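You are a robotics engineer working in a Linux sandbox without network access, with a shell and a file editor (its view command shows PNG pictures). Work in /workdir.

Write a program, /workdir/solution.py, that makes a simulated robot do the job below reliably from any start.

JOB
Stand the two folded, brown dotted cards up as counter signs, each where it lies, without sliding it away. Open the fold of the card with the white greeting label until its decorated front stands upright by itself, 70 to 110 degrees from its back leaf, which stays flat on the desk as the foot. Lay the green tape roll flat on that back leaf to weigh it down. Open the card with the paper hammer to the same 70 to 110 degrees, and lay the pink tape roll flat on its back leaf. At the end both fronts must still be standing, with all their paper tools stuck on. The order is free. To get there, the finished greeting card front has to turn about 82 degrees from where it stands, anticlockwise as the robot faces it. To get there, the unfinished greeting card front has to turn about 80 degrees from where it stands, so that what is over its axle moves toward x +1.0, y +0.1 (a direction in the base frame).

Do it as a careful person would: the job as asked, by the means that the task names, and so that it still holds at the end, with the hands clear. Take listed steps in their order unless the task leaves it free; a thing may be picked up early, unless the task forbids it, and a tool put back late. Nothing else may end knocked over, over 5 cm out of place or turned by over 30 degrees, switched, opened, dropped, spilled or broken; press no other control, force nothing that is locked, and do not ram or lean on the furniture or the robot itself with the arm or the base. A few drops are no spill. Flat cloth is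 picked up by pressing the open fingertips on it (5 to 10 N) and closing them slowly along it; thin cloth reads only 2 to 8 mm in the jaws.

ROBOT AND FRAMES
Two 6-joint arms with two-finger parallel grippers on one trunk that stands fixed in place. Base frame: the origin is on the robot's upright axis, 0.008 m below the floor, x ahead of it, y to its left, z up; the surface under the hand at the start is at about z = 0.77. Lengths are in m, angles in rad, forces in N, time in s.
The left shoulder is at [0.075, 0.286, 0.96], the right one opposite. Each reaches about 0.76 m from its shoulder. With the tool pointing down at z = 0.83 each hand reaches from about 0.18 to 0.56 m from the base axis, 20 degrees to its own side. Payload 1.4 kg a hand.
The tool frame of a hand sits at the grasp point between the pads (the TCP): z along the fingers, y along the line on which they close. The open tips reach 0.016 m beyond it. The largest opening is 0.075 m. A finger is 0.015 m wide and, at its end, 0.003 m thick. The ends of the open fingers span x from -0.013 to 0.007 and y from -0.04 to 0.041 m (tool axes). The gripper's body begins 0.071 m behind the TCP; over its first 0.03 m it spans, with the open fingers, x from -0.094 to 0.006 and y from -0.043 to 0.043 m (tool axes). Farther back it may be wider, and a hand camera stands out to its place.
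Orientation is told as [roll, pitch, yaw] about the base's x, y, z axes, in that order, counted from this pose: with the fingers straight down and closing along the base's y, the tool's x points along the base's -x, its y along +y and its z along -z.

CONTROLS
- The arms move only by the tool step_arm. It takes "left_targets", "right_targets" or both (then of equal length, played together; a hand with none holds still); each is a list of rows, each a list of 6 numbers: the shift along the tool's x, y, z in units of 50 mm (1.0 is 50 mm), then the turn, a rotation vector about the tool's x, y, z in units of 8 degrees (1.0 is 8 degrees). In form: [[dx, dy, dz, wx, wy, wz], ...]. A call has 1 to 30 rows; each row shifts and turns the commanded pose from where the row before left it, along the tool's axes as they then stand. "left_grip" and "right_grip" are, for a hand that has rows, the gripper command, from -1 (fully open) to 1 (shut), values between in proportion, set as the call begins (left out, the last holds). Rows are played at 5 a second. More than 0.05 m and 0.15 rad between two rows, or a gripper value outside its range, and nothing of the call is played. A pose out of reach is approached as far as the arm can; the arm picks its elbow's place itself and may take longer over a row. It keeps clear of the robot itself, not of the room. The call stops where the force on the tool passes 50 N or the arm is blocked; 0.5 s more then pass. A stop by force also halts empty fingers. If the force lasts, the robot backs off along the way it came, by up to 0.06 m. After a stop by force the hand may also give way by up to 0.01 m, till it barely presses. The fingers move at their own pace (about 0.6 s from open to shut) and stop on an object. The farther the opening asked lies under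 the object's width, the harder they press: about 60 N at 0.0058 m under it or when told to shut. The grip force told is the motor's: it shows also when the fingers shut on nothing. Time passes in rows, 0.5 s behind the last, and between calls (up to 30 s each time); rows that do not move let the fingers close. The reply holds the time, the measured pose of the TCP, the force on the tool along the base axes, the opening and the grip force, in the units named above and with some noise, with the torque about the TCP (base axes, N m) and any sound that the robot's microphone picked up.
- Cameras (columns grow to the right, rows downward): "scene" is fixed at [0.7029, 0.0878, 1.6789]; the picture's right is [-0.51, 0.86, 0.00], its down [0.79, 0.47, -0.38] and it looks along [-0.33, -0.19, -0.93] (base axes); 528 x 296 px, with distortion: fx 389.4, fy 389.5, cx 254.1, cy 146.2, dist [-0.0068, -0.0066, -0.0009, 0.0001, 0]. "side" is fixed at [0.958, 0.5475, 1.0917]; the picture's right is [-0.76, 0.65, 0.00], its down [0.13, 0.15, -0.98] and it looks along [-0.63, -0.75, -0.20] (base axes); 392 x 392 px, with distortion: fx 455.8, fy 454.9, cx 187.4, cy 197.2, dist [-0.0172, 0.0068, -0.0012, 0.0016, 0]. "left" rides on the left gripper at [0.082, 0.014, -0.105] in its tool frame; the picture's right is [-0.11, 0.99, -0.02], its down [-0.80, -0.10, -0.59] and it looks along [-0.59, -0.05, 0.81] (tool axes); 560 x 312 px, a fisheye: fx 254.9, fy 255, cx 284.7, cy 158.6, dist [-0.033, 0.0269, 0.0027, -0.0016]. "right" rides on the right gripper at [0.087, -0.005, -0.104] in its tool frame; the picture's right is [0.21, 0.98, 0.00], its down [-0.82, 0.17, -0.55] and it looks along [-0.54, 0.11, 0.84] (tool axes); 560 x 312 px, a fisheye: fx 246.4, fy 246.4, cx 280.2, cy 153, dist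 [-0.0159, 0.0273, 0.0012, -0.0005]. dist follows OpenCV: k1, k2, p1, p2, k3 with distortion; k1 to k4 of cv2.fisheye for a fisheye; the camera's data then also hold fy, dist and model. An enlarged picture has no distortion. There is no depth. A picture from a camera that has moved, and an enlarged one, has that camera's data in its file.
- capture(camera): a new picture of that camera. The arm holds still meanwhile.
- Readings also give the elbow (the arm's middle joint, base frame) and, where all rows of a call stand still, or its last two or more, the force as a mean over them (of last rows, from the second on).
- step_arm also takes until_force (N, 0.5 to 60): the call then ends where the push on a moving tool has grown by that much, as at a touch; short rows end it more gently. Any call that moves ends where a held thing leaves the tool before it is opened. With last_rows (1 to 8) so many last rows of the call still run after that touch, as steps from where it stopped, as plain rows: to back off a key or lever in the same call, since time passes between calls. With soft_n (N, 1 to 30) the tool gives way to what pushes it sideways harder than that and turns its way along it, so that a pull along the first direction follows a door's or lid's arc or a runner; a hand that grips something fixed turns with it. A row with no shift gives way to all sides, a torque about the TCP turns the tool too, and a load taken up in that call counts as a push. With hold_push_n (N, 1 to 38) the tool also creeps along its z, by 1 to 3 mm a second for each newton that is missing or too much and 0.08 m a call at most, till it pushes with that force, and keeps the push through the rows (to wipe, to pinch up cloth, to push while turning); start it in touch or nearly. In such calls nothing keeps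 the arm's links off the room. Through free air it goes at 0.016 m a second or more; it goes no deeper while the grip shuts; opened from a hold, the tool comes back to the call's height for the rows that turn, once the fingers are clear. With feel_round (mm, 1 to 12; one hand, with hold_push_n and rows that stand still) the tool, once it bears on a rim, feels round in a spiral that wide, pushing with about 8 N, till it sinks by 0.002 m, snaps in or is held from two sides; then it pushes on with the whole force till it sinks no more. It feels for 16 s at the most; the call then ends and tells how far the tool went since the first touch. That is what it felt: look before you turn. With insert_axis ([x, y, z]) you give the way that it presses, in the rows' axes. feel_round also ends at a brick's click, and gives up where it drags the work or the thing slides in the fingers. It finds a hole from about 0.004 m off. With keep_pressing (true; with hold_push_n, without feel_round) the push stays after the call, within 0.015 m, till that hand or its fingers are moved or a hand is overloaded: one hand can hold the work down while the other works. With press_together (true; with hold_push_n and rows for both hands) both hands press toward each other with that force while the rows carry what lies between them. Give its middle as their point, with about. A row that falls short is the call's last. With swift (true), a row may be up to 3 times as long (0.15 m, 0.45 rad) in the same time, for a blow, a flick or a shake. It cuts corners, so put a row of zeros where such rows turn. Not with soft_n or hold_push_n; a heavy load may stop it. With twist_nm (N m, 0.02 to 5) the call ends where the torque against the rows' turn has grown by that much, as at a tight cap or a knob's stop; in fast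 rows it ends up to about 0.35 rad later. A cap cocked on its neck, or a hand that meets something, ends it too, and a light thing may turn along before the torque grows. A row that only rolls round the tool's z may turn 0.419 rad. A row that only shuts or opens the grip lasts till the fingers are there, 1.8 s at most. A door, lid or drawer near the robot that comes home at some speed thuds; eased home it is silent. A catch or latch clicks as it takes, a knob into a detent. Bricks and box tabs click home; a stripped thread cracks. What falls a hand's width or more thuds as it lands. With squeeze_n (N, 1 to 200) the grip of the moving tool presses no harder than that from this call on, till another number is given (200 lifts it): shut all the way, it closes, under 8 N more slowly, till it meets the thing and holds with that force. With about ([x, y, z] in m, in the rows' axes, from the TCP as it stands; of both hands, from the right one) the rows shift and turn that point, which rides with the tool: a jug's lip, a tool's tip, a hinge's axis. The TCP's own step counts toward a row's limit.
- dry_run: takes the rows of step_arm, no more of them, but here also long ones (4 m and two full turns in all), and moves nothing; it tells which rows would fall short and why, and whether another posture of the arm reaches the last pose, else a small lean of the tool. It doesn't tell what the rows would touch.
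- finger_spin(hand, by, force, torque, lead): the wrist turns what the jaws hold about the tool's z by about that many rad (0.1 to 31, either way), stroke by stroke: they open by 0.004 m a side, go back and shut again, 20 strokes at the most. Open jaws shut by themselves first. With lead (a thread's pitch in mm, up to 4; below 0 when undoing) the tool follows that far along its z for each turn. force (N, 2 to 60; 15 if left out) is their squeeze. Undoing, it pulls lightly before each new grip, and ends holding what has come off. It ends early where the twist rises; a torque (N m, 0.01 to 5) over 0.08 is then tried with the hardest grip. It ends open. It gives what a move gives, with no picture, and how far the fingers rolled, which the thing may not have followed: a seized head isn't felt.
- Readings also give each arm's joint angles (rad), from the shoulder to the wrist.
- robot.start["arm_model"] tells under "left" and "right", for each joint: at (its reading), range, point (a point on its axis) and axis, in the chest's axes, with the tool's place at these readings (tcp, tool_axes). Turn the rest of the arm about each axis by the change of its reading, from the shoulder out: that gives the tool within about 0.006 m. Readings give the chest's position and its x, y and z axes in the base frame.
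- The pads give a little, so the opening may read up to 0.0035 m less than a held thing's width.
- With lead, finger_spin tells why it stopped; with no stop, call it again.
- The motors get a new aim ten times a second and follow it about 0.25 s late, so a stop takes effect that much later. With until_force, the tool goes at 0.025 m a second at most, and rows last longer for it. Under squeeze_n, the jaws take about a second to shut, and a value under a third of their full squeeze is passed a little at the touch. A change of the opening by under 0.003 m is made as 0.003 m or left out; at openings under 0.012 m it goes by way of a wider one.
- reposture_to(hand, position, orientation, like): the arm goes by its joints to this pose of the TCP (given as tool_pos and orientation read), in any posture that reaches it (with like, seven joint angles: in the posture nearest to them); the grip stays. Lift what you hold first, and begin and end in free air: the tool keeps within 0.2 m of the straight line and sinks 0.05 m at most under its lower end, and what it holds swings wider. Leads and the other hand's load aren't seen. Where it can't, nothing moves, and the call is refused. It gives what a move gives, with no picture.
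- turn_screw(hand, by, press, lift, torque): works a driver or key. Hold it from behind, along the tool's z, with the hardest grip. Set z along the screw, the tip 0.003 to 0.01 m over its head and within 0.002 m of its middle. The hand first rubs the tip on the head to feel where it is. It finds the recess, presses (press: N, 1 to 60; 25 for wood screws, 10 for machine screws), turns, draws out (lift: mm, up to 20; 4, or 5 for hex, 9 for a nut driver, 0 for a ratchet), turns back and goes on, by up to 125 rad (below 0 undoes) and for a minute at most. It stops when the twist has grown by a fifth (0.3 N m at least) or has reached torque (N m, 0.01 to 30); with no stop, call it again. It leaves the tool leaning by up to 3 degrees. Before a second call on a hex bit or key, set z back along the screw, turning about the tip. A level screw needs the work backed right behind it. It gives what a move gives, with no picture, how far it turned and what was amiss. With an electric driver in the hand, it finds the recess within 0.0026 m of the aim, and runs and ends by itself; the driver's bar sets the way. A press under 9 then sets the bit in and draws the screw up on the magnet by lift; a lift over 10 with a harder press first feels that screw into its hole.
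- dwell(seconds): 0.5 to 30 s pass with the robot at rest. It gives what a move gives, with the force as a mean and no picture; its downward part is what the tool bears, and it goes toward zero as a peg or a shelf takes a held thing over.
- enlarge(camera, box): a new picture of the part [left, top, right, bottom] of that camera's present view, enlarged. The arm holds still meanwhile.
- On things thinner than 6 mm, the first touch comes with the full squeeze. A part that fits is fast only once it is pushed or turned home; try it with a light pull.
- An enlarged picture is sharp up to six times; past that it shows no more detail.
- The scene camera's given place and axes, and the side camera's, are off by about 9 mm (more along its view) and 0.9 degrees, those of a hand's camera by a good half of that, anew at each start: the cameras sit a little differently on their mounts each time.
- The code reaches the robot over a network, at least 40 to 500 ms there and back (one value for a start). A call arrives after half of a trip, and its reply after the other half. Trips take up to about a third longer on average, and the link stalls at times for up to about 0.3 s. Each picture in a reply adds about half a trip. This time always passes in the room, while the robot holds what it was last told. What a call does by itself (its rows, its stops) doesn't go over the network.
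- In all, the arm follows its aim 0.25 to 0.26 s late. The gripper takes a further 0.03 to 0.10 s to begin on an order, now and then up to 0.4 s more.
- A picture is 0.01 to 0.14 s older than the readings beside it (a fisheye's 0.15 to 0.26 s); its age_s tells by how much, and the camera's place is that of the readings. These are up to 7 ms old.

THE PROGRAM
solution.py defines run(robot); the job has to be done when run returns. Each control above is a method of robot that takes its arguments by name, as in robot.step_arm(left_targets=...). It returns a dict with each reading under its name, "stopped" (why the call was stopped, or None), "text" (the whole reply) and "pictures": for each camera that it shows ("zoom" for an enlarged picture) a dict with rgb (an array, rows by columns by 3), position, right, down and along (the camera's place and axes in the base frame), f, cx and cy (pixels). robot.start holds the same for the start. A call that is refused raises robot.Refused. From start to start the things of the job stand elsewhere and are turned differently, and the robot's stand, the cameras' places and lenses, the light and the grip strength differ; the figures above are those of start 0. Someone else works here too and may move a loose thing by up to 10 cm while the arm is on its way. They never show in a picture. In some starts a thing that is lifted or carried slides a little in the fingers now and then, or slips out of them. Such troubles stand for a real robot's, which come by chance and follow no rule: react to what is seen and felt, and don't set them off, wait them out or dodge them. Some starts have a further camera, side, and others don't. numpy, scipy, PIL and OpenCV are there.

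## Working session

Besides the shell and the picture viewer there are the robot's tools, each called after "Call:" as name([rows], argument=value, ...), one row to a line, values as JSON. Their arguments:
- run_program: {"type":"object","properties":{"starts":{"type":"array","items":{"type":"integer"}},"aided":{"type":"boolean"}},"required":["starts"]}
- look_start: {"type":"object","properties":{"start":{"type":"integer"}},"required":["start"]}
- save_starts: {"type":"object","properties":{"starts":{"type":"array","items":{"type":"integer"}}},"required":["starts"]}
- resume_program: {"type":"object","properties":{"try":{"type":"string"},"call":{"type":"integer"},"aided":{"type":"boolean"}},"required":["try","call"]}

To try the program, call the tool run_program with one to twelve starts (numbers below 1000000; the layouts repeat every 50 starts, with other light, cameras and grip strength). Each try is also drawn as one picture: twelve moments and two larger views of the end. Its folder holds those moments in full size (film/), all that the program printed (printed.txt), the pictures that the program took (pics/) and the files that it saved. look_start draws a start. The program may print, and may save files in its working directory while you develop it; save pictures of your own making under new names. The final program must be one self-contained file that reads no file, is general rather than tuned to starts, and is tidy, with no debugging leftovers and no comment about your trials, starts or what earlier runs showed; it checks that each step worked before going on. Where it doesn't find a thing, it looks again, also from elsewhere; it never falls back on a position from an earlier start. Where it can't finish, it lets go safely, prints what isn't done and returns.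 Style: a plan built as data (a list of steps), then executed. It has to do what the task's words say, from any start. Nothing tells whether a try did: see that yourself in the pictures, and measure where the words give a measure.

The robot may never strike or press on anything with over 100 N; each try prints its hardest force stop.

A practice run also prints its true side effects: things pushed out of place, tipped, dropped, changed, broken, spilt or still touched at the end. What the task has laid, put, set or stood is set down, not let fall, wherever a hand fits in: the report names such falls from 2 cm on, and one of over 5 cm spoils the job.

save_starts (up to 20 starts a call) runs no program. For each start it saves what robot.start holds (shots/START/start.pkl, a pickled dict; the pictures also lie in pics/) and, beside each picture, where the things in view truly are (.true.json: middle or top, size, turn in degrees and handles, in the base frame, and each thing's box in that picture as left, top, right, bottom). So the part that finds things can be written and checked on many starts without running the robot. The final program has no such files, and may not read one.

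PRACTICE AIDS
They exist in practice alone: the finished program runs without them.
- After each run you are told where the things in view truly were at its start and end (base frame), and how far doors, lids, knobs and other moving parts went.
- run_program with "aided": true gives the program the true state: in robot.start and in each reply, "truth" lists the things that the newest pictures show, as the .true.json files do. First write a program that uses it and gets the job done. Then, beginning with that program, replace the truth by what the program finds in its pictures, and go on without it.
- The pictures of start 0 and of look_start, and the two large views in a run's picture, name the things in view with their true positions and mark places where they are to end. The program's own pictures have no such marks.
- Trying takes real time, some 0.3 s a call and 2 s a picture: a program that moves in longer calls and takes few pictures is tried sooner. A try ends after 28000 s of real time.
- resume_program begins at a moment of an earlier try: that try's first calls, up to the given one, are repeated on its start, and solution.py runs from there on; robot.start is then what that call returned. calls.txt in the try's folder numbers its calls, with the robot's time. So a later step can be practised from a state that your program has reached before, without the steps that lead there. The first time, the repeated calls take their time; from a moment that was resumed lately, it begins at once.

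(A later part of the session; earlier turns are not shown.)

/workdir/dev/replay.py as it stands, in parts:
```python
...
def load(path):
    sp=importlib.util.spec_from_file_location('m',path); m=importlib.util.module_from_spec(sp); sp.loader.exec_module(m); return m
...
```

```bash
cd /workdir; grep -A22 "^#120 stand" runs/010_start3/dbg.txt | cut -c1-140; python3 - <<'E'
import pickle
log=pickle.load(open('runs/010_start3/log.pkl','rb'))
for n in range(130,139):
    r=log[n][2]; T={t['name']:t for t in r.get('truth',[])}; c=T.get('finished greeting card')
    print(n,log[n][0],r.get('clock'),r.get('right_tool_pos'),r.get('right_grip_width'),c and (c['centre'],c['yaw'],c['tilt']),[l for l in r['text'].split('\n') if 'sound' in l or 'reach' in l])
E
ls runs/010_start3/film
```

```text
#120 stand cpu 9
  choose stand right [(0, -10, 57, 90, 'pin 43.4')] gap 12.2 leeway 0.79 elbow 0.91
    #122 line err [ 0.1 -0.1  1.2] tip h 8.2 w 0.0 Fz 2.0 [500. 197.] 75.9/0
  #123 see label card True ['0.82/67/0'] xy [499.  199.2] yaw 89.0 open 75.9 size [150.  105.4] | true [500. 197. 761.] yaw 88.9 open 75.9 d
    #124 line err [-0.3 -0.7  0.5] tip h 7.5 w 0.0 Fz 1.2 [500. 197.] 75.9/0
    #125 line err [3.6 1.7 5.6] tip h -0.4 w 0.0 Fz 3.2 [503. 199.] 75.3/0
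    #126 line err [3.4 2.4 7.1] tip h 1.2 w 15.0 Fz -1.1 [502. 199.] 74.9/0
    #127 line err [3.2 2.1 7. ] tip h 1.2 w 29.7 Fz 0.0 [502. 199.] 73.5/0
    #128 line err [1.7 2.3 7.2] tip h 1.3 w 44.7 Fz -0.7 [500. 200.] 71.7/0
    #129 line err [2.2 1.9 7. ] tip h 1.0 w 59.7 Fz -0.2 [501. 199.] 80.3/0
    #130 line err [2.3 2.2 7.3] tip h 1.4 w 74.5 Fz -0.2 [501. 199.] 88.9/0
    #131 line err [-1.8 -0.6 -5.9] tip h 2.3 w 74.7 Fz -2.5 [497. 196.] 89.8/0
    #132 line err [1.6 0.8 1.4] tip h 9.4 w 54.8 Fz -1.2 [498. 200.] 89.4/0
    #133 line err [1.  0.1 1.2] tip h 9.2 w 34.8 Fz -1.1 [497. 199.] 88.4/0
    #134 line err [ 0.3 -0.8  1.1] tip h 9.2 w 14.7 Fz 0.9 [496. 198.] 87.3/0
    #135 line err [ 0.6 -0.4 -2.8] tip h 9.3 w 14.7 Fz -2.9 [485.  98.] 106.7/11
  #137 see hammer card False ['x85', 'x85', 'x70', 'x68', 'x74', 'x75', 'x65', 'x68', '0.54/50/212', '0.57/51/18', 'x122', 'x76'] xy [627.7 
  #139 see hammer card True ['0.73/98/5'] xy [632.4 -70.3] yaw 10.9 open 88.6 size [146.9 104.8] | true [631. -74. 761.] yaw 10.4 open 89.4 
#139 stand cpu 11
  choose stand right [(0, 0, 57, 90, 'pin 44.1')] gap 12.2 leeway 0.33 elbow 1.83
    #141 line err [1.  0.6 2.9] tip h 10.0 w 0.0 Fz 1.6 [529. -58.] 131.9/4
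  #142 see hammer card True ['0.77/66/33'] xy [639.6 -64.4] yaw 12.1 open 89.2 size [147.2 105. ] | true [647. -63. 761.] yaw 8.6 open 87.7 
    #143 line err [-0.6  0.6 -1.1] tip h 5.9 w 0.0 Fz 1.7 [569. -39.] 131.7/0 [654. -57.] 87.9/0
130 step_arm 260.4 [0.5053, 0.1696, 0.8075] 0.0745 ([0.5, 0.147, 0.761], -2.0, 0) []
131 step_arm 262.3 [0.5012, 0.1668, 0.8082] 0.0747 ([0.495, 0.144, 0.761], -2.0, 0) []
132 step_arm 264.2 [0.5036, 0.1628, 0.807] 0.0548 ([0.497, 0.148, 0.761], -1.0, 0) []
133 step_arm 266.1 [0.5019, 0.1568, 0.7983] 0.0348 ([0.497, 0.147, 0.761], 0.0, 0) []
134 step_arm 268.1 [0.5001, 0.1507, 0.7897] 0.0147 ([0.496, 0.146, 0.761], 0.0, 0) []
135 step_arm 271.2 [0.4807, 0.0489, 0.788] 0.0147 ([0.474, 0.047, 0.771], -11.0, 11) []
136 step_arm 274.5 [0.5484, -0.1264, 0.9212] 0.075 ([0.523, -0.181, 0.87], -14.0, 55) []
137 capture None None None ([0.519, -0.181, 0.872], -18.0, 59) []
138 step_arm 279.0 [0.4522, -0.1118, 0.9658] 0.075 ([0.411, -0.152, 0.91], -42.0, 54) []
00_0s.png
01_25s.png
02_41s.png
03_64s.png
04_87s.png
05_108s.png
06_136s.png
07_163s.png
08_207s.png
09_264s.png
10_313s.png
11_383s.png
```

```bash
cd /workdir
cat > solution.py <<'E'
import numpy as np, cv2
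def run(robot):
    def st(r):
        T={t['name']:t for t in r.get('truth',[])}; c=T.get('finished greeting card'); f=T.get('finished greeting card front')
        print(r.get('right_tool_pos'),c and (c['centre'],c['yaw'],c['tilt'],c['size']),f and f['now'])
    def cap():
        r=robot.capture(camera='right'); st(r); return np.asarray(r['pictures']['right']['rgb'])[:,:,::-1]
    a=cap()
    from scipy.spatial.transform import Rotation as R
    A=R.from_euler('xyz',robot.start['right_orientation']).as_matrix()@np.diag([-1,1,-1])
    for k in range(4):
        st(robot.step_arm(right_targets=[list(A.T@[0,0,.002]/.05)+[0,0,0]]*3))
    b=cap()
    cv2.imwrite('o.png',np.hstack([cv2.resize(x[40:230,170:390],None,fx=2.6,fy=2.6,interpolation=cv2.INTER_CUBIC) for x in (a,b)]))
E
```

```text
(no output)
```

Call:
resume_program(try="010_start3", call=134, aided=true)

```text
start 3: the program ran to its end; ended at 274 s after 6 calls; force stops 0; side effects: paper level was pushed out of place; paper level is still touched; picture: runs/011_start3/film.png
truly, at the start (base frame, m): finished greeting card front middle [0.501, 0.123, 0.768], turned to 7.8 degrees (shut 0.0, open 120.0); green paper tape roll middle [0.266, -0.007, 0.768], turned 120.0 degrees; finished greeting card middle [0.501, 0.123, 0.761], turned -1.0 degrees; unfinished greeting card front middle [0.571, -0.072, 0.771], turned to 10.0 degrees (shut 0.0, open 120.0); pink paper tape roll middle [0.347, 0.024, 0.768], turned 82.0 degrees; unfinished greeting card middle [0.57, -0.072, 0.761], turned -78.0 degrees; white tag scrap middle [0.35, 0.44, 0.761], turned -53.0 degrees; circle punch lever middle [0.419, 0.549, 0.805], turned to -0.0 degrees (shut 0.0, open 18.0); paper spirit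 level middle [0.474, -0.068, 0.761], turned -77.0 degrees; circle punch middle [0.42, 0.549, 0.778], turned -87.0 degrees; tag hole punch lever middle [0.414, 0.638, 0.805], turned to -0.0 degrees (shut 0.0, open 18.0); tag hole punch middle [0.415, 0.639, 0.778], turned -87.0 degrees; grey paper spanner middle [0.542, -0.032, 0.775], turned -78.0 degrees; red paper screwdriver middle [0.561, -0.073, 0.774], turned -78.0 degrees; long-nosed paper pliers middle [0.448, 0.122, 0.77], turned -1.0 degrees; blue paper pliers middle [0.566, -0.122, 0.774], turned -78.0 degrees
truly, at the end (base frame, m): finished greeting card front middle [0.495, 0.193, 0.813], turned to 87.1 degrees (shut 0.0, open 120.0); green paper tape roll middle [0.266, -0.007, 0.768], turned 120.0 degrees; finished greeting card middle [0.495, 0.143, 0.761], turned 0.0 degrees; unfinished greeting card front middle [0.627, -0.06, 0.814], turned to 91.0 degrees (shut 0.0, open 120.0); pink paper tape roll middle [0.347, 0.024, 0.768], turned 82.0 degrees; unfinished greeting card middle [0.575, -0.07, 0.761], turned -79.0 degrees; paper spirit level middle [0.474, 0.159, 0.771], turned -14.0 degrees; glued greeting label middle [0.489, 0.194, 0.798], turned 0.0 degrees; paper clamp middle [0.488, 0.194, 0.828], turned 0.0 degrees; glued yellow paper screwdriver middle [0.531, 0.194, 0.801], turned 0.0 degrees; long-nosed paper pliers middle [0.443, 0.194, 0.816], turned 0.0 degrees; red paper pliers middle [0.547, 0.193, 0.827], turned 0.0 degrees; paper hammer middle [0.619, -0.014, 0.815], turned -79.0 degrees; grey paper spanner middle [0.62, -0.015, 0.835], turned -79.0 degrees; blue card panel middle [0.542, 0.35, 0.761], turned -91.0 degrees; dark paper spanner middle [0.685, 0.049, 0.761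], turned -49.0 degrees
truly, parts that move: finished greeting card front turns from 0 (shut) to 120 (open) degrees: 7.8 at the start, 7.7 to 89.8 on the way, 87.1 at the end; unfinished greeting card front turns from 0 (shut) to 120 (open) degrees: 10 at the start, 10 to 91.5 on the way, 91 at the end; circle punch lever turns from 0 (shut) to 18 (open) degrees: -0 at the start, -0 to -0 on the way, -0 at the end; tag hole punch lever turns from 0 (shut) to 18 (open) degrees: -0 at the start, -0 to -0 on the way, -0 at the end
None ([0.496, 0.146, 0.761], 0.0, 0, [0.15, 0.105, 0.0]) 87.3
[0.5007, 0.1501, 0.7893] ([0.497, 0.145, 0.761], 0.0, 0, [0.15, 0.105, 0.0]) 87.3
[0.4984, 0.1485, 0.7863] ([0.494, 0.144, 0.761], 0.0, 0, [0.15, 0.105, 0.0]) 87.2
[0.4982, 0.1486, 0.7927] ([0.495, 0.143, 0.761], 0.0, 0, [0.15, 0.105, 0.0]) 87.2
[0.4978, 0.1484, 0.7966] ([0.495, 0.143, 0.761], 0.0, 0, [0.15, 0.105, 0.0]) 87.2
None ([0.495, 0.143, 0.761], 0.0, 0, [0.15, 0.105, 0.0]) 87.1
```

```bash
cd /workdir; cp runs/011*/o.png m.png; ls -d runs/011*
```

```text
runs/011_start3
```

View /workdir/m.png

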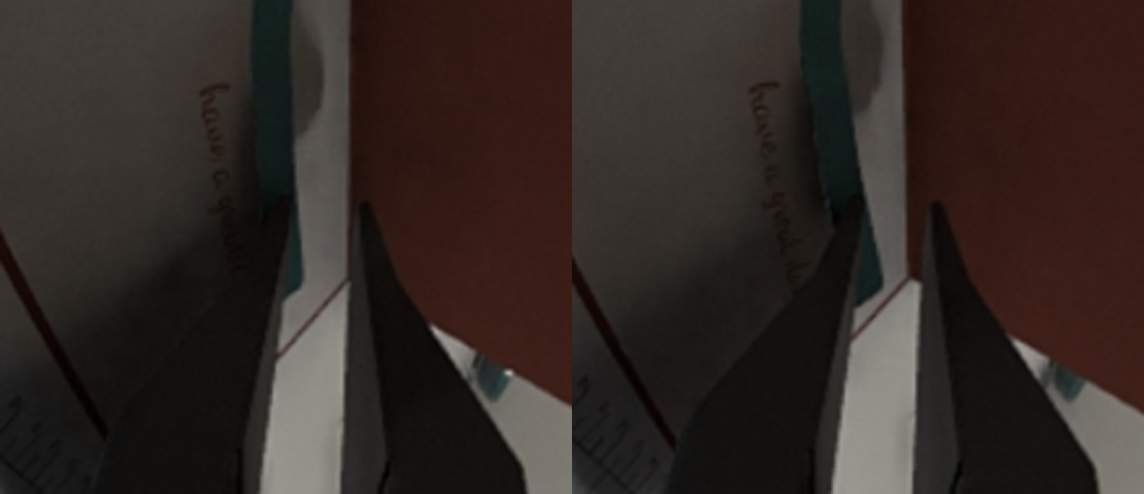

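```bash
cd /workdir && ls && ls dev runs && wc -l main.py
```

```text
dev
dump.py
m.png
m2.png
main.py
pics
runs
shots
solution.py
start0
dev:
a1.py
base.py
brief.sh
build.sh
cover.py
dbg.py
drift.py
e1.py
e2.py
e3.py
e4.py
g1.py
g2.py
ims.py
k1.py
main_v1.py
main_v2.py
main_v2b.py
main_v3.py
mont.py
off.py
pnp0.pkl
pnp1.pkl
pnp3.pkl
pnp7.pkl
rec.py
replay.py
t1.py
t2.py
t3.py
t4.py
t5.py
vis.py
x1.py

runs:
002_start0
003_start0
004_start0
004_start3
004_start7
005_start0
005_start1
005_start3
005_start7
006_start3
007_start1
007_start10
007_start16
007_start4
008_start11
008_start18
008_start19
008_start3
008_start4
008_start8
009_start11
009_start19
009_start3
010_start3
011_start3
1130 main.py
```

```bash
cd /workdir && sed -n 1,420p main.py
```

```text
"""Stand two folded cards up as counter signs and weigh their feet down with tape rolls.

A fingertip first lifts a card's front a little. The shut jaws then go into the fold, one finger
pins the foot and the other pushes the front upright as the jaws open. The places of the things
and the errors of the arms' readings are estimated together from outlines in the hand pictures.
"""
from contextlib import suppress
from itertools import product

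import cv2
import numpy as np
from scipy.spatial.transform import Rotation

PLAN = [
    ('survey',),
    ('stand', 'hammer card'),
    ('stand', 'label card'),
    ('weigh', 'label card', 'green roll'),
    ('weigh', 'hammer card', 'pink roll'),
]
ATTEMPTS = {'survey': 2, 'stand': 8, 'weigh': 7}

UP = np.array([0.0, 0.0, 1.0])
TOOL_DOWN = np.diag([-1.0, 1.0, -1.0])
OPEN = 0.075                 # widest opening of the jaws
TIP = 0.016                  # fingertips beyond the TCP
CELL = 0.002                 # cell of a top view
PRESS = 0.006
STEPS = 5
CARRY = 0.028                # gap under a carried roll
TRUNK = (0.167, 0.46, 0.865)  # front, half width and top of the arms' platform
LAG_FORTH = np.radians([0.25, 0.70, 0.75, 0.35, 0.40, 0.45])   # how far the joints trail their command
LAG_BACK = np.radians([0.25, 0.85, 0.25, 0.65, 0.30, 0.40])


class Mishap(Exception):
    """A step did not go as intended."""


# ---------------------------------------------------------------- geometry

def unit(v):
    return np.asarray(v, float) / np.linalg.norm(v)


def ramp(v, zero, one):
    return np.clip((v - zero) / (one - zero), 0, 1)


def rotation(vector):
    return cv2.Rodrigues(np.array(vector, float))[0]


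def rotation_vector(matrix):
    return cv2.Rodrigues(matrix)[0].ravel()


def turn(axis, degrees):
    return rotation(np.multiply(axis, np.radians(degrees)))


def heading(degrees):
    return turn(UP, degrees)[:, 0]


def bearing(v):
    return np.degrees(np.arctan2(v[1], v[0]))


def attitude(azimuth, tilt, roll=0):
    """Tool axes: fingers tilted from straight down toward an azimuth, then rolled about themselves."""
    return turn(UP, azimuth) @ turn([0, 1, 0], -tilt) @ TOOL_DOWN @ turn(UP, roll)


def box(xs, ys, zs):
    return np.array(list(product(xs, ys, zs)))


def span(low, high, step):
    return np.linspace(low, high, int(np.ceil(abs(high - low) / step)) + 1)


def finger_section(z):
    """Far edge (tool x) and thickness of a finger at tool z."""
    at = [-0.054, -0.04, -0.022, TIP]
    return np.interp(z, at, [-0.094, -0.058, -0.04, -0.006]), np.interp(z, at, [0.027, 0.017, 0.009, 0.003])


def hand_parts(width, step=0.005):
    """Convex pieces of the gripper as points in the tool frame."""
    parts = [box(span(-0.094, 0.006, 0.012), span(-0.043, 0.043, 0.012), (-0.068, -0.084, -0.1))]
    for side, (front, back) in product((-1, 1), ((TIP, -0.022), (-0.022, -0.04), (-0.04, -0.066))):
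        slices = []
        for z in span(front, back, step):
            far, thick = finger_section(z)
            slices.append(box(span(far, 0.006, 0.008), (side * width / 2, side * (width / 2 + thick)), (z,)))
        parts.append(np.vstack(slices))
    return parts


# ---------------------------------------------------------------- pictures

class Picture:
    """A white-balanced picture with its lens and its camera's pose."""

    def __init__(self, data):
        rgb = np.asarray(data['rgb'], np.float32)
        level = rgb.min(-1)
        self.rgb = rgb * (150 / np.maximum(np.median(rgb[level >= np.percentile(level, 55)], axis=0), 1))
        axes = Rotation.from_matrix(np.array([data['right'], data['down'], data['along']]).T).as_matrix()
        self.pose = np.array(data['position'], float), axes
        self.focal = np.array([data['f'], data.get('fy', data['f'])])
        self.centre = np.array([data['cx'], data['cy']])
        self.dist = list(data.get('dist', [])) + [0.0] * 4
        self.fisheye = data.get('model') == 'fisheye'
        self.hidden = np.zeros(level.shape, np.uint8)

    def project(self, points, pose=None):
        position, axes = pose or self.pose
        local, k = (points - position) @ axes, self.dist
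        if self.fisheye:
            radius = np.hypot(local[..., :1], local[..., 1:2]) + 1e-12
            angle = np.minimum(np.arctan2(radius, local[..., 2:]), 1.6)
            xy = local[..., :2] / radius * angle * np.polyval([k[3], k[2], k[1], k[0], 1], angle ** 2)
        else:
            xy = local[..., :2] / np.maximum(local[..., 2:], 1e-3)
            xy = xy * np.polyval([k[1], k[0], 1], np.minimum((xy ** 2).sum(-1, keepdims=True), 1.5))
        return xy * self.focal + self.centre

    def hide(self, parts, pose):
        for part in parts:
            hull = cv2.convexHull(self.project(part, pose).round().astype(np.int32))
            cv2.fillConvexPoly(self.hidden, hull, 1)
        self.hidden = cv2.dilate(self.hidden, np.ones((9, 9), np.uint8))

    def shows(self, pixels):
        inner = np.clip(pixels, 3, np.array(self.hidden.shape[::-1]) - 4)
        shown = (inner == pixels).all(-1) & (self.hidden[inner[..., 1].astype(int), inner[..., 0].astype(int)] == 0)
        return shown & (np.linalg.norm((pixels - self.centre) / self.focal, axis=-1) < 1.03)

    def sample(self, pixels):
        return cv2.remap(self.rgb, pixels.astype(np.float32), None, cv2.INTER_LINEAR, borderMode=cv2.BORDER_REPLICATE)

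    def top_view(self, middle, half, z):
        """A level grid of places, and how strongly each shows the job's colours."""
        steps = np.arange(-half, half, CELL)
        places = np.stack(np.broadcast_arrays(middle[0] + steps[:, None], middle[1] + steps, z), -1)
        pixels = self.project(places)
        hue, sat, value = np.moveaxis(cv2.cvtColor(self.sample(pixels), cv2.COLOR_RGB2HSV), -1, 0)
        sat = sat * value / (value + 10) * self.shows(pixels)

        def band(mid, half_width):
            return ramp(np.abs((hue - mid + 180) % 360 - 180), half_width + 5, half_width - 5)

        return places, {'yellow': band(47, 14) * ramp(sat, 0.3, 0.55), 'brown': band(8, 25) * ramp(sat, 0.15, 0.35),
                        'pink': band(350, 22) * ramp(sat, 0.12, 0.27), 'green': band(95, 35) * ramp(sat, 0.12, 0.27),
                        'any': ramp(sat, 0.18, 0.35)}

    def find_edges(self, pixels, colours, reach):
        """Search across an outline (points, points along, points inside) for where its colour ends."""
        along = pixels[1] - pixels[0]
        along /= np.linalg.norm(along, axis=1, keepdims=True) + 1e-9
        normal = along[:, ::-1] * [1, -1]
        inward = ((pixels[2] - pixels[0]) * normal).sum(1)
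        normal *= -np.sign(inward)[:, None]
        steps = np.arange(-reach - 2.5, reach + 2.6, 0.5)
        line = pixels[0][:, None] + normal[:, None] * steps[:, None]
        profile = np.mean([self.sample(line + along[:, None] * k) for k in range(-2, 3)], axis=0)
        strength = np.zeros(profile.shape[:2])
        for colour in set(colours):
            strength[colours == colour] = tint(profile[colours == colour], colour)
        i = np.arange(4, len(steps) - 4)
        slope = np.linalg.norm(profile[:, i + 1] - profile[:, i - 1], axis=-1) / (profile.mean((1, 2))[:, None] + 20)
        fades = ramp(np.maximum(strength[:, i - 2], strength[:, i - 4]) - strength[:, i + 4], 0.02, 0.15)
        score = (np.sqrt(slope) * fades * np.exp(-0.5 * (steps[i] / reach) ** 2))[:, 1:-1]
        score *= (slope[:, 1:-1] >= slope[:, :-2]) & (slope[:, 1:-1] >= slope[:, 2:])
        best = score.argmax(1)
        before, peak, after = (slope[np.arange(len(best)), best + k] for k in range(3))
        offset = steps[i][best + 1] + 0.25 * np.clip((after - before) / (2 * peak - before - after + 1e-9), -1, 1)
        return pixels[0] + normal * offset[:, None], normal, (score.max(1) > 0.08) & (np.abs(inward) > 0.15)


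def tint(rgb, colour):
    r, g, b = np.moveaxis(rgb, -1, 0)
    more, less = {'brown': (r, b), 'yellow': (g, b), 'pink': (r, g), 'green': (g, (r + b) / 2)}[colour]
    return (more - less) / (more + less + 20)


def mean_over(field, mask):
    return cv2.filter2D(np.float32(field), -1, np.float32(mask / mask.sum()), borderType=cv2.BORDER_CONSTANT)


def peaks(score, least, apart):
    """Up to three cells of a score map that stand out, the best first."""
    score, found = score.copy(), []
    while len(found) < 3 and score.max() > least:
        row, column = np.unravel_index(score.argmax(), score.shape)
        found.append((row, column))
        cv2.circle(score, (int(column), int(row)), int(apart / CELL), -9, -1)
    return found


# ---------------------------------------------------------------- estimate

class Estimate:
    """Named blocks of unknowns with one joint covariance."""

    def __init__(self):
        self.mean, self.cov, self.index = np.zeros(0), np.zeros((0, 0)), {}

    def __getitem__(self, key):
        return self.mean[self.index[key]]

    def reset(self, key, mean, sigma):
        if key not in self.index:
            self.index[key] = len(self.mean) + np.arange(len(sigma))
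            self.mean, self.cov = np.pad(self.mean, (0, len(sigma))), np.pad(self.cov, (0, len(sigma)))
        i = self.index[key]
        self.cov[i] = self.cov[:, i] = 0
        self.mean[i], self.cov[i, i] = mean, np.square(sigma)

    def sigma(self, key):
        return np.sqrt(self.cov.diagonal()[self.index[key]])

    def loosened(self, key, sigma):
        cov, i = self.cov.copy(), self.index[key][:len(sigma)]
        cov[i, i] += np.square(sigma)
        return cov

    def expect(self, key, mean, sigma):
        """The block's first values have changed to about these."""
        self.mean[self.index[key][:len(mean)]] = mean
        self.cov = self.loosened(key, sigma)

    def fade(self, key, keep, sigma):
        """Partly forget a block that wanders about zero."""
        i = self.index[key]
        self.mean[i] *= keep
        self.cov[i] *= keep
        self.cov[:, i] *= keep
        self.cov[i, i] += (1 - keep ** 2) * np.square(sigma)

    def improve(self, x, cov, keys, residual, noise, outlier=np.inf):
        """One robust Gauss-Newton step from x. Gives new values and covariance, and changes nothing."""
        i = np.concatenate([self.index[key] for key in keys])
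        error = residual(x)
        jacobian = np.array([residual(x + step) - error for step in 1e-5 * np.eye(len(x))[i]]).T / 1e-5
        weighted = jacobian.T / (noise ** 2 * (1 + (error / outlier) ** 2))
        gain = cov[:, i] @ np.linalg.solve(np.eye(len(i)) + weighted @ jacobian @ cov[np.ix_(i, i)], weighted)
        after = cov - gain @ jacobian @ cov[i]
        return self.mean + gain @ (jacobian @ (x - self.mean)[i] - error), (after + after.T) / 2


# ---------------------------------------------------------------- things

class Thing:
    def __init__(self, estimate):
        self.estimate, self.known = estimate, False
        estimate.reset(self, self.USUAL, self.UNKNOWN)

    @property
    def values(self):
        return self.estimate[self]

    @property
    def desk(self):
        return self.estimate['desk'][0]


class Card(Thing):
    """Values: x and y of the fold's middle, yaw from the free edge to the fold, opening, length, depth."""
    USUAL = [0, 0, 0, 0.16, 0.149, 0.105]
    UNKNOWN = [0.05, 0.05, 0.3, 0.3, 0.003, 0.002]
    MOVED = UNKNOWN[:4]
    NUDGED = [0.0015, 0.0015, 0.01, 0.005]

    @property
    def yaw(self):
        return np.degrees(self.values[2])

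    @property
    def opening(self):
        return np.degrees(self.values[3])

    @property
    def depth(self):
        return self.values[5]

    @property
    def middle(self):
        return self.at(0, self.depth / 2)

    def at(self, along, out, degrees=0):
        """The point so far along the fold and out from it, on a leaf opened by so many degrees."""
        values = np.r_[self.values[:3], np.radians(degrees), 1, 1]
        return self.points(values, self.desk, np.array([along, out, 1]))

    @staticmethod
    def points(values, desk, spots):
        """spots: share of the length from the middle, share of the depth, 0 for the foot or 1 for the front."""
        x, y, yaw, opening, length, depth = values
        inward, left = np.array([np.cos(yaw), np.sin(yaw), 0]), np.array([-np.sin(yaw), np.cos(yaw), 0])
        out = UP * np.sin(spots[..., 2:] * opening) - inward * np.cos(spots[..., 2:] * opening)
        return [x, y, desk] + spots[..., :1] * length * left + spots[..., 1:2] * depth * out

    @classmethod
    def on_leaf(cls, values, desk, leaf, points):
        """Points as distances along the fold, out from it and above the leaf."""
        origin, left, out = cls.points(np.r_[values[:4], 1, 1], desk, np.array([[0, 0, 0], [1, 0, 0], [0, 1, leaf]]))
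        left, out = left - origin, out - origin
        return (points - origin) @ np.array([left, out, np.cross(left, out)]).T

    def distance(self, points):
        length, depth = self.values[4:]
        local = np.abs(self.on_leaf(self.values, self.desk, 1, points) - [0, depth / 2, 0])
        return np.linalg.norm(np.maximum(local - [length / 2, depth / 2, 0], 0), axis=-1).min()

    def outline(self, values, desk, eye):
        """The spots of the rim that the eye sees, with neighbours along and inside, and their colours."""
        shares = np.linspace(0.06, 0.94, 18)
        rows = [[s - 0.5, out, leaf, 0, 1 - 2 * out] for out, leaf in ((1, 0), (1, 1), (0, 1)) for s in shares]
        rows += [[end / 2, s, leaf, -end, 0] for end, leaf in product((-1, 1), (0, 1)) for s in shares[2 - 2 * leaf:]]
        spots, inward = np.hsplit(np.array(rows), [3])
        source = self.on_leaf(values, desk, 1, eye)
        rim = self.on_leaf(values, desk, 1, self.points(values, desk, spots))
        crossing = (source + (rim - source) * source[2] / (source[2] - rim[:, 2:] + 1e-12))[:, :2] / values[4:]
        outside, front = source[2] > 0, spots[:, 2] > 0
        covered = outside & (np.abs(crossing - [0, 0.5]) < [0.515, 0.53]).all(1)
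        seen = np.where(front, outside | (spots[:, 1] > 0), ~covered)
        inward = 0.02 * np.pad(inward, ((0, 0), (0, 1)))
        colours = np.where(front & outside & (spots[:, 1] > 0.86), 'yellow', 'brown')
        return np.stack([spots, spots + np.cross(UP, inward), spots + inward])[:, seen], colours[seen]

    def complete(self, picture, values):
        """The values with the opening at which the front's rim fits the picture best."""
        shares = np.linspace(0.1, 0.9, 14)
        spots = np.array([[[s - 0.5, 1 + gap, 1] for s in shares]
                          + [[end * (0.5 + 0.7 * gap), s, 1] for end in (-1, 1) for s in shares[5:]]
                          for gap in (-0.07, 0.05)])
        trials = [np.r_[values[:3], opening, values[4:]] for opening in np.radians(np.arange(0, 126))]
        pixels = picture.project(np.array([self.points(trial, self.desk, spots) for trial in trials]))
        inner, outer = (tint(picture.sample(pixels[:, k]), 'brown') for k in (0, 1))
        shown = picture.shows(pixels).all(1)
        score = (ramp(inner - outer, 0, 0.3) * shown).sum(1) / (shown.sum(1) + 6)
        return trials[np.convolve(score, [1, 2, 3, 2, 1], 'same').argmax()]

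    def guesses(self, picture, middle, half):
        """Where the picture shows a brown front with its yellow strip or, once opened, a foot's brown rim."""
        length, depth = self.values[4:]
        steps = np.arange(-65, 66) * CELL
        yaws = np.radians(np.arange(-180, 180, 4 if self.known else 6))
        found = []
        for shut in sorted({True, not self.known}, reverse=self.opening < 20):
            places, paint = picture.top_view(middle, half, self.desk + 0.008 * shut)
            scores = []
            for yaw in yaws:
                inward = steps[:, None] * np.cos(yaw) + steps * np.sin(yaw)
                beside = np.abs(steps * np.cos(yaw) - steps[:, None] * np.sin(yaw)) - length / 2
                beyond = np.maximum(np.abs(inward) - depth / 2, beside)
                if shut:
                    strip = inward < -0.31 * depth
                    scores.append(0.5 * mean_over(paint['yellow'], (beyond < 0) & strip)
                                  + mean_over(paint['brown'], (beyond < 0) & ~strip)
                                  - 0.7 * mean_over(paint['any'], np.abs(beyond - 0.0075) < 0.0065))
                else:
                    off = np.where(inward < 0.005, np.abs(beyond + 0.0015), 1)
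                    scores.append(mean_over(paint['brown'], off < 0.0025)
                                  - mean_over(paint['any'], np.abs(off - 0.009) < 0.004))
            scores = np.array(scores)
            for cell in peaks(scores.max(0), 0.55 if shut else 0.1, 0.1 if shut else 0.02):
                yaw = yaws[scores[:, cell[0], cell[1]].argmax()]
                yaw = (yaw - self.values[2] + np.pi) % (2 * np.pi) - np.pi + self.values[2]
                fold = places[cell] + heading(np.degrees(yaw)) * depth / 2
                values = np.r_[fold[:2], yaw, self.USUAL[3], length, depth]
                found.append((places[cell], values if shut else self.complete(picture, values)))
        return found

    def label_contrast(self, picture):
        """How much the whitest label-sized patch of the front outshines the rest."""
        spots = box(np.linspace(-0.4, 0.4, 60), np.linspace(0.08, 0.78, 37), (1,)).reshape(60, 37, 3)
        white = picture.sample(picture.project(self.points(self.values, self.desk, spots))).min(-1)
        return cv2.blur(white, (7, 20)).max() / (np.median(white) + 5)


class Roll(Thing):
    """Values: x, y, radius, height."""
    USUAL = [0, 0, 0.022, 0.015]
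    UNKNOWN = [0.05, 0.05, 0.001, 0.001]
    MOVED = UNKNOWN[:2]
    NUDGED = [0.001, 0.001]

    def __init__(self, estimate, colour):
        super().__init__(estimate)
        self.colour = colour

    @property
    def middle(self):
        return np.r_[self.values[:2], self.desk]

    @staticmethod
    def points(values, desk, spots):
        x, y, radius, height = values
        return [x, y, desk] + spots * [radius, radius, height]

    def distance(self, points):
        local = points - self.middle
        outside = np.stack([np.hypot(local[..., 0], local[..., 1]), local[..., 2]], -1) - self.values[2:]
        return np.linalg.norm(np.maximum(outside, 0), axis=-1).min()

    def outline(self, values, desk, eye):
        """The silhouette: the near half of the lower rim and the far half of the upper one."""
        out = np.array([heading(a) for a in range(0, 360, 10)])
        spots = out + UP * (out[:, :2] @ (eye[:2] - values[:2]) < values[2])[:, None]
        neighbours = spots + 0.1 * np.cross(UP, out), 0.9 * spots + 0.05 * UP
        return np.stack([spots, *neighbours]), np.full(len(spots), self.colour)

    def complete(self, picture, values):
        return values

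    def guesses(self, picture, middle, half):
```

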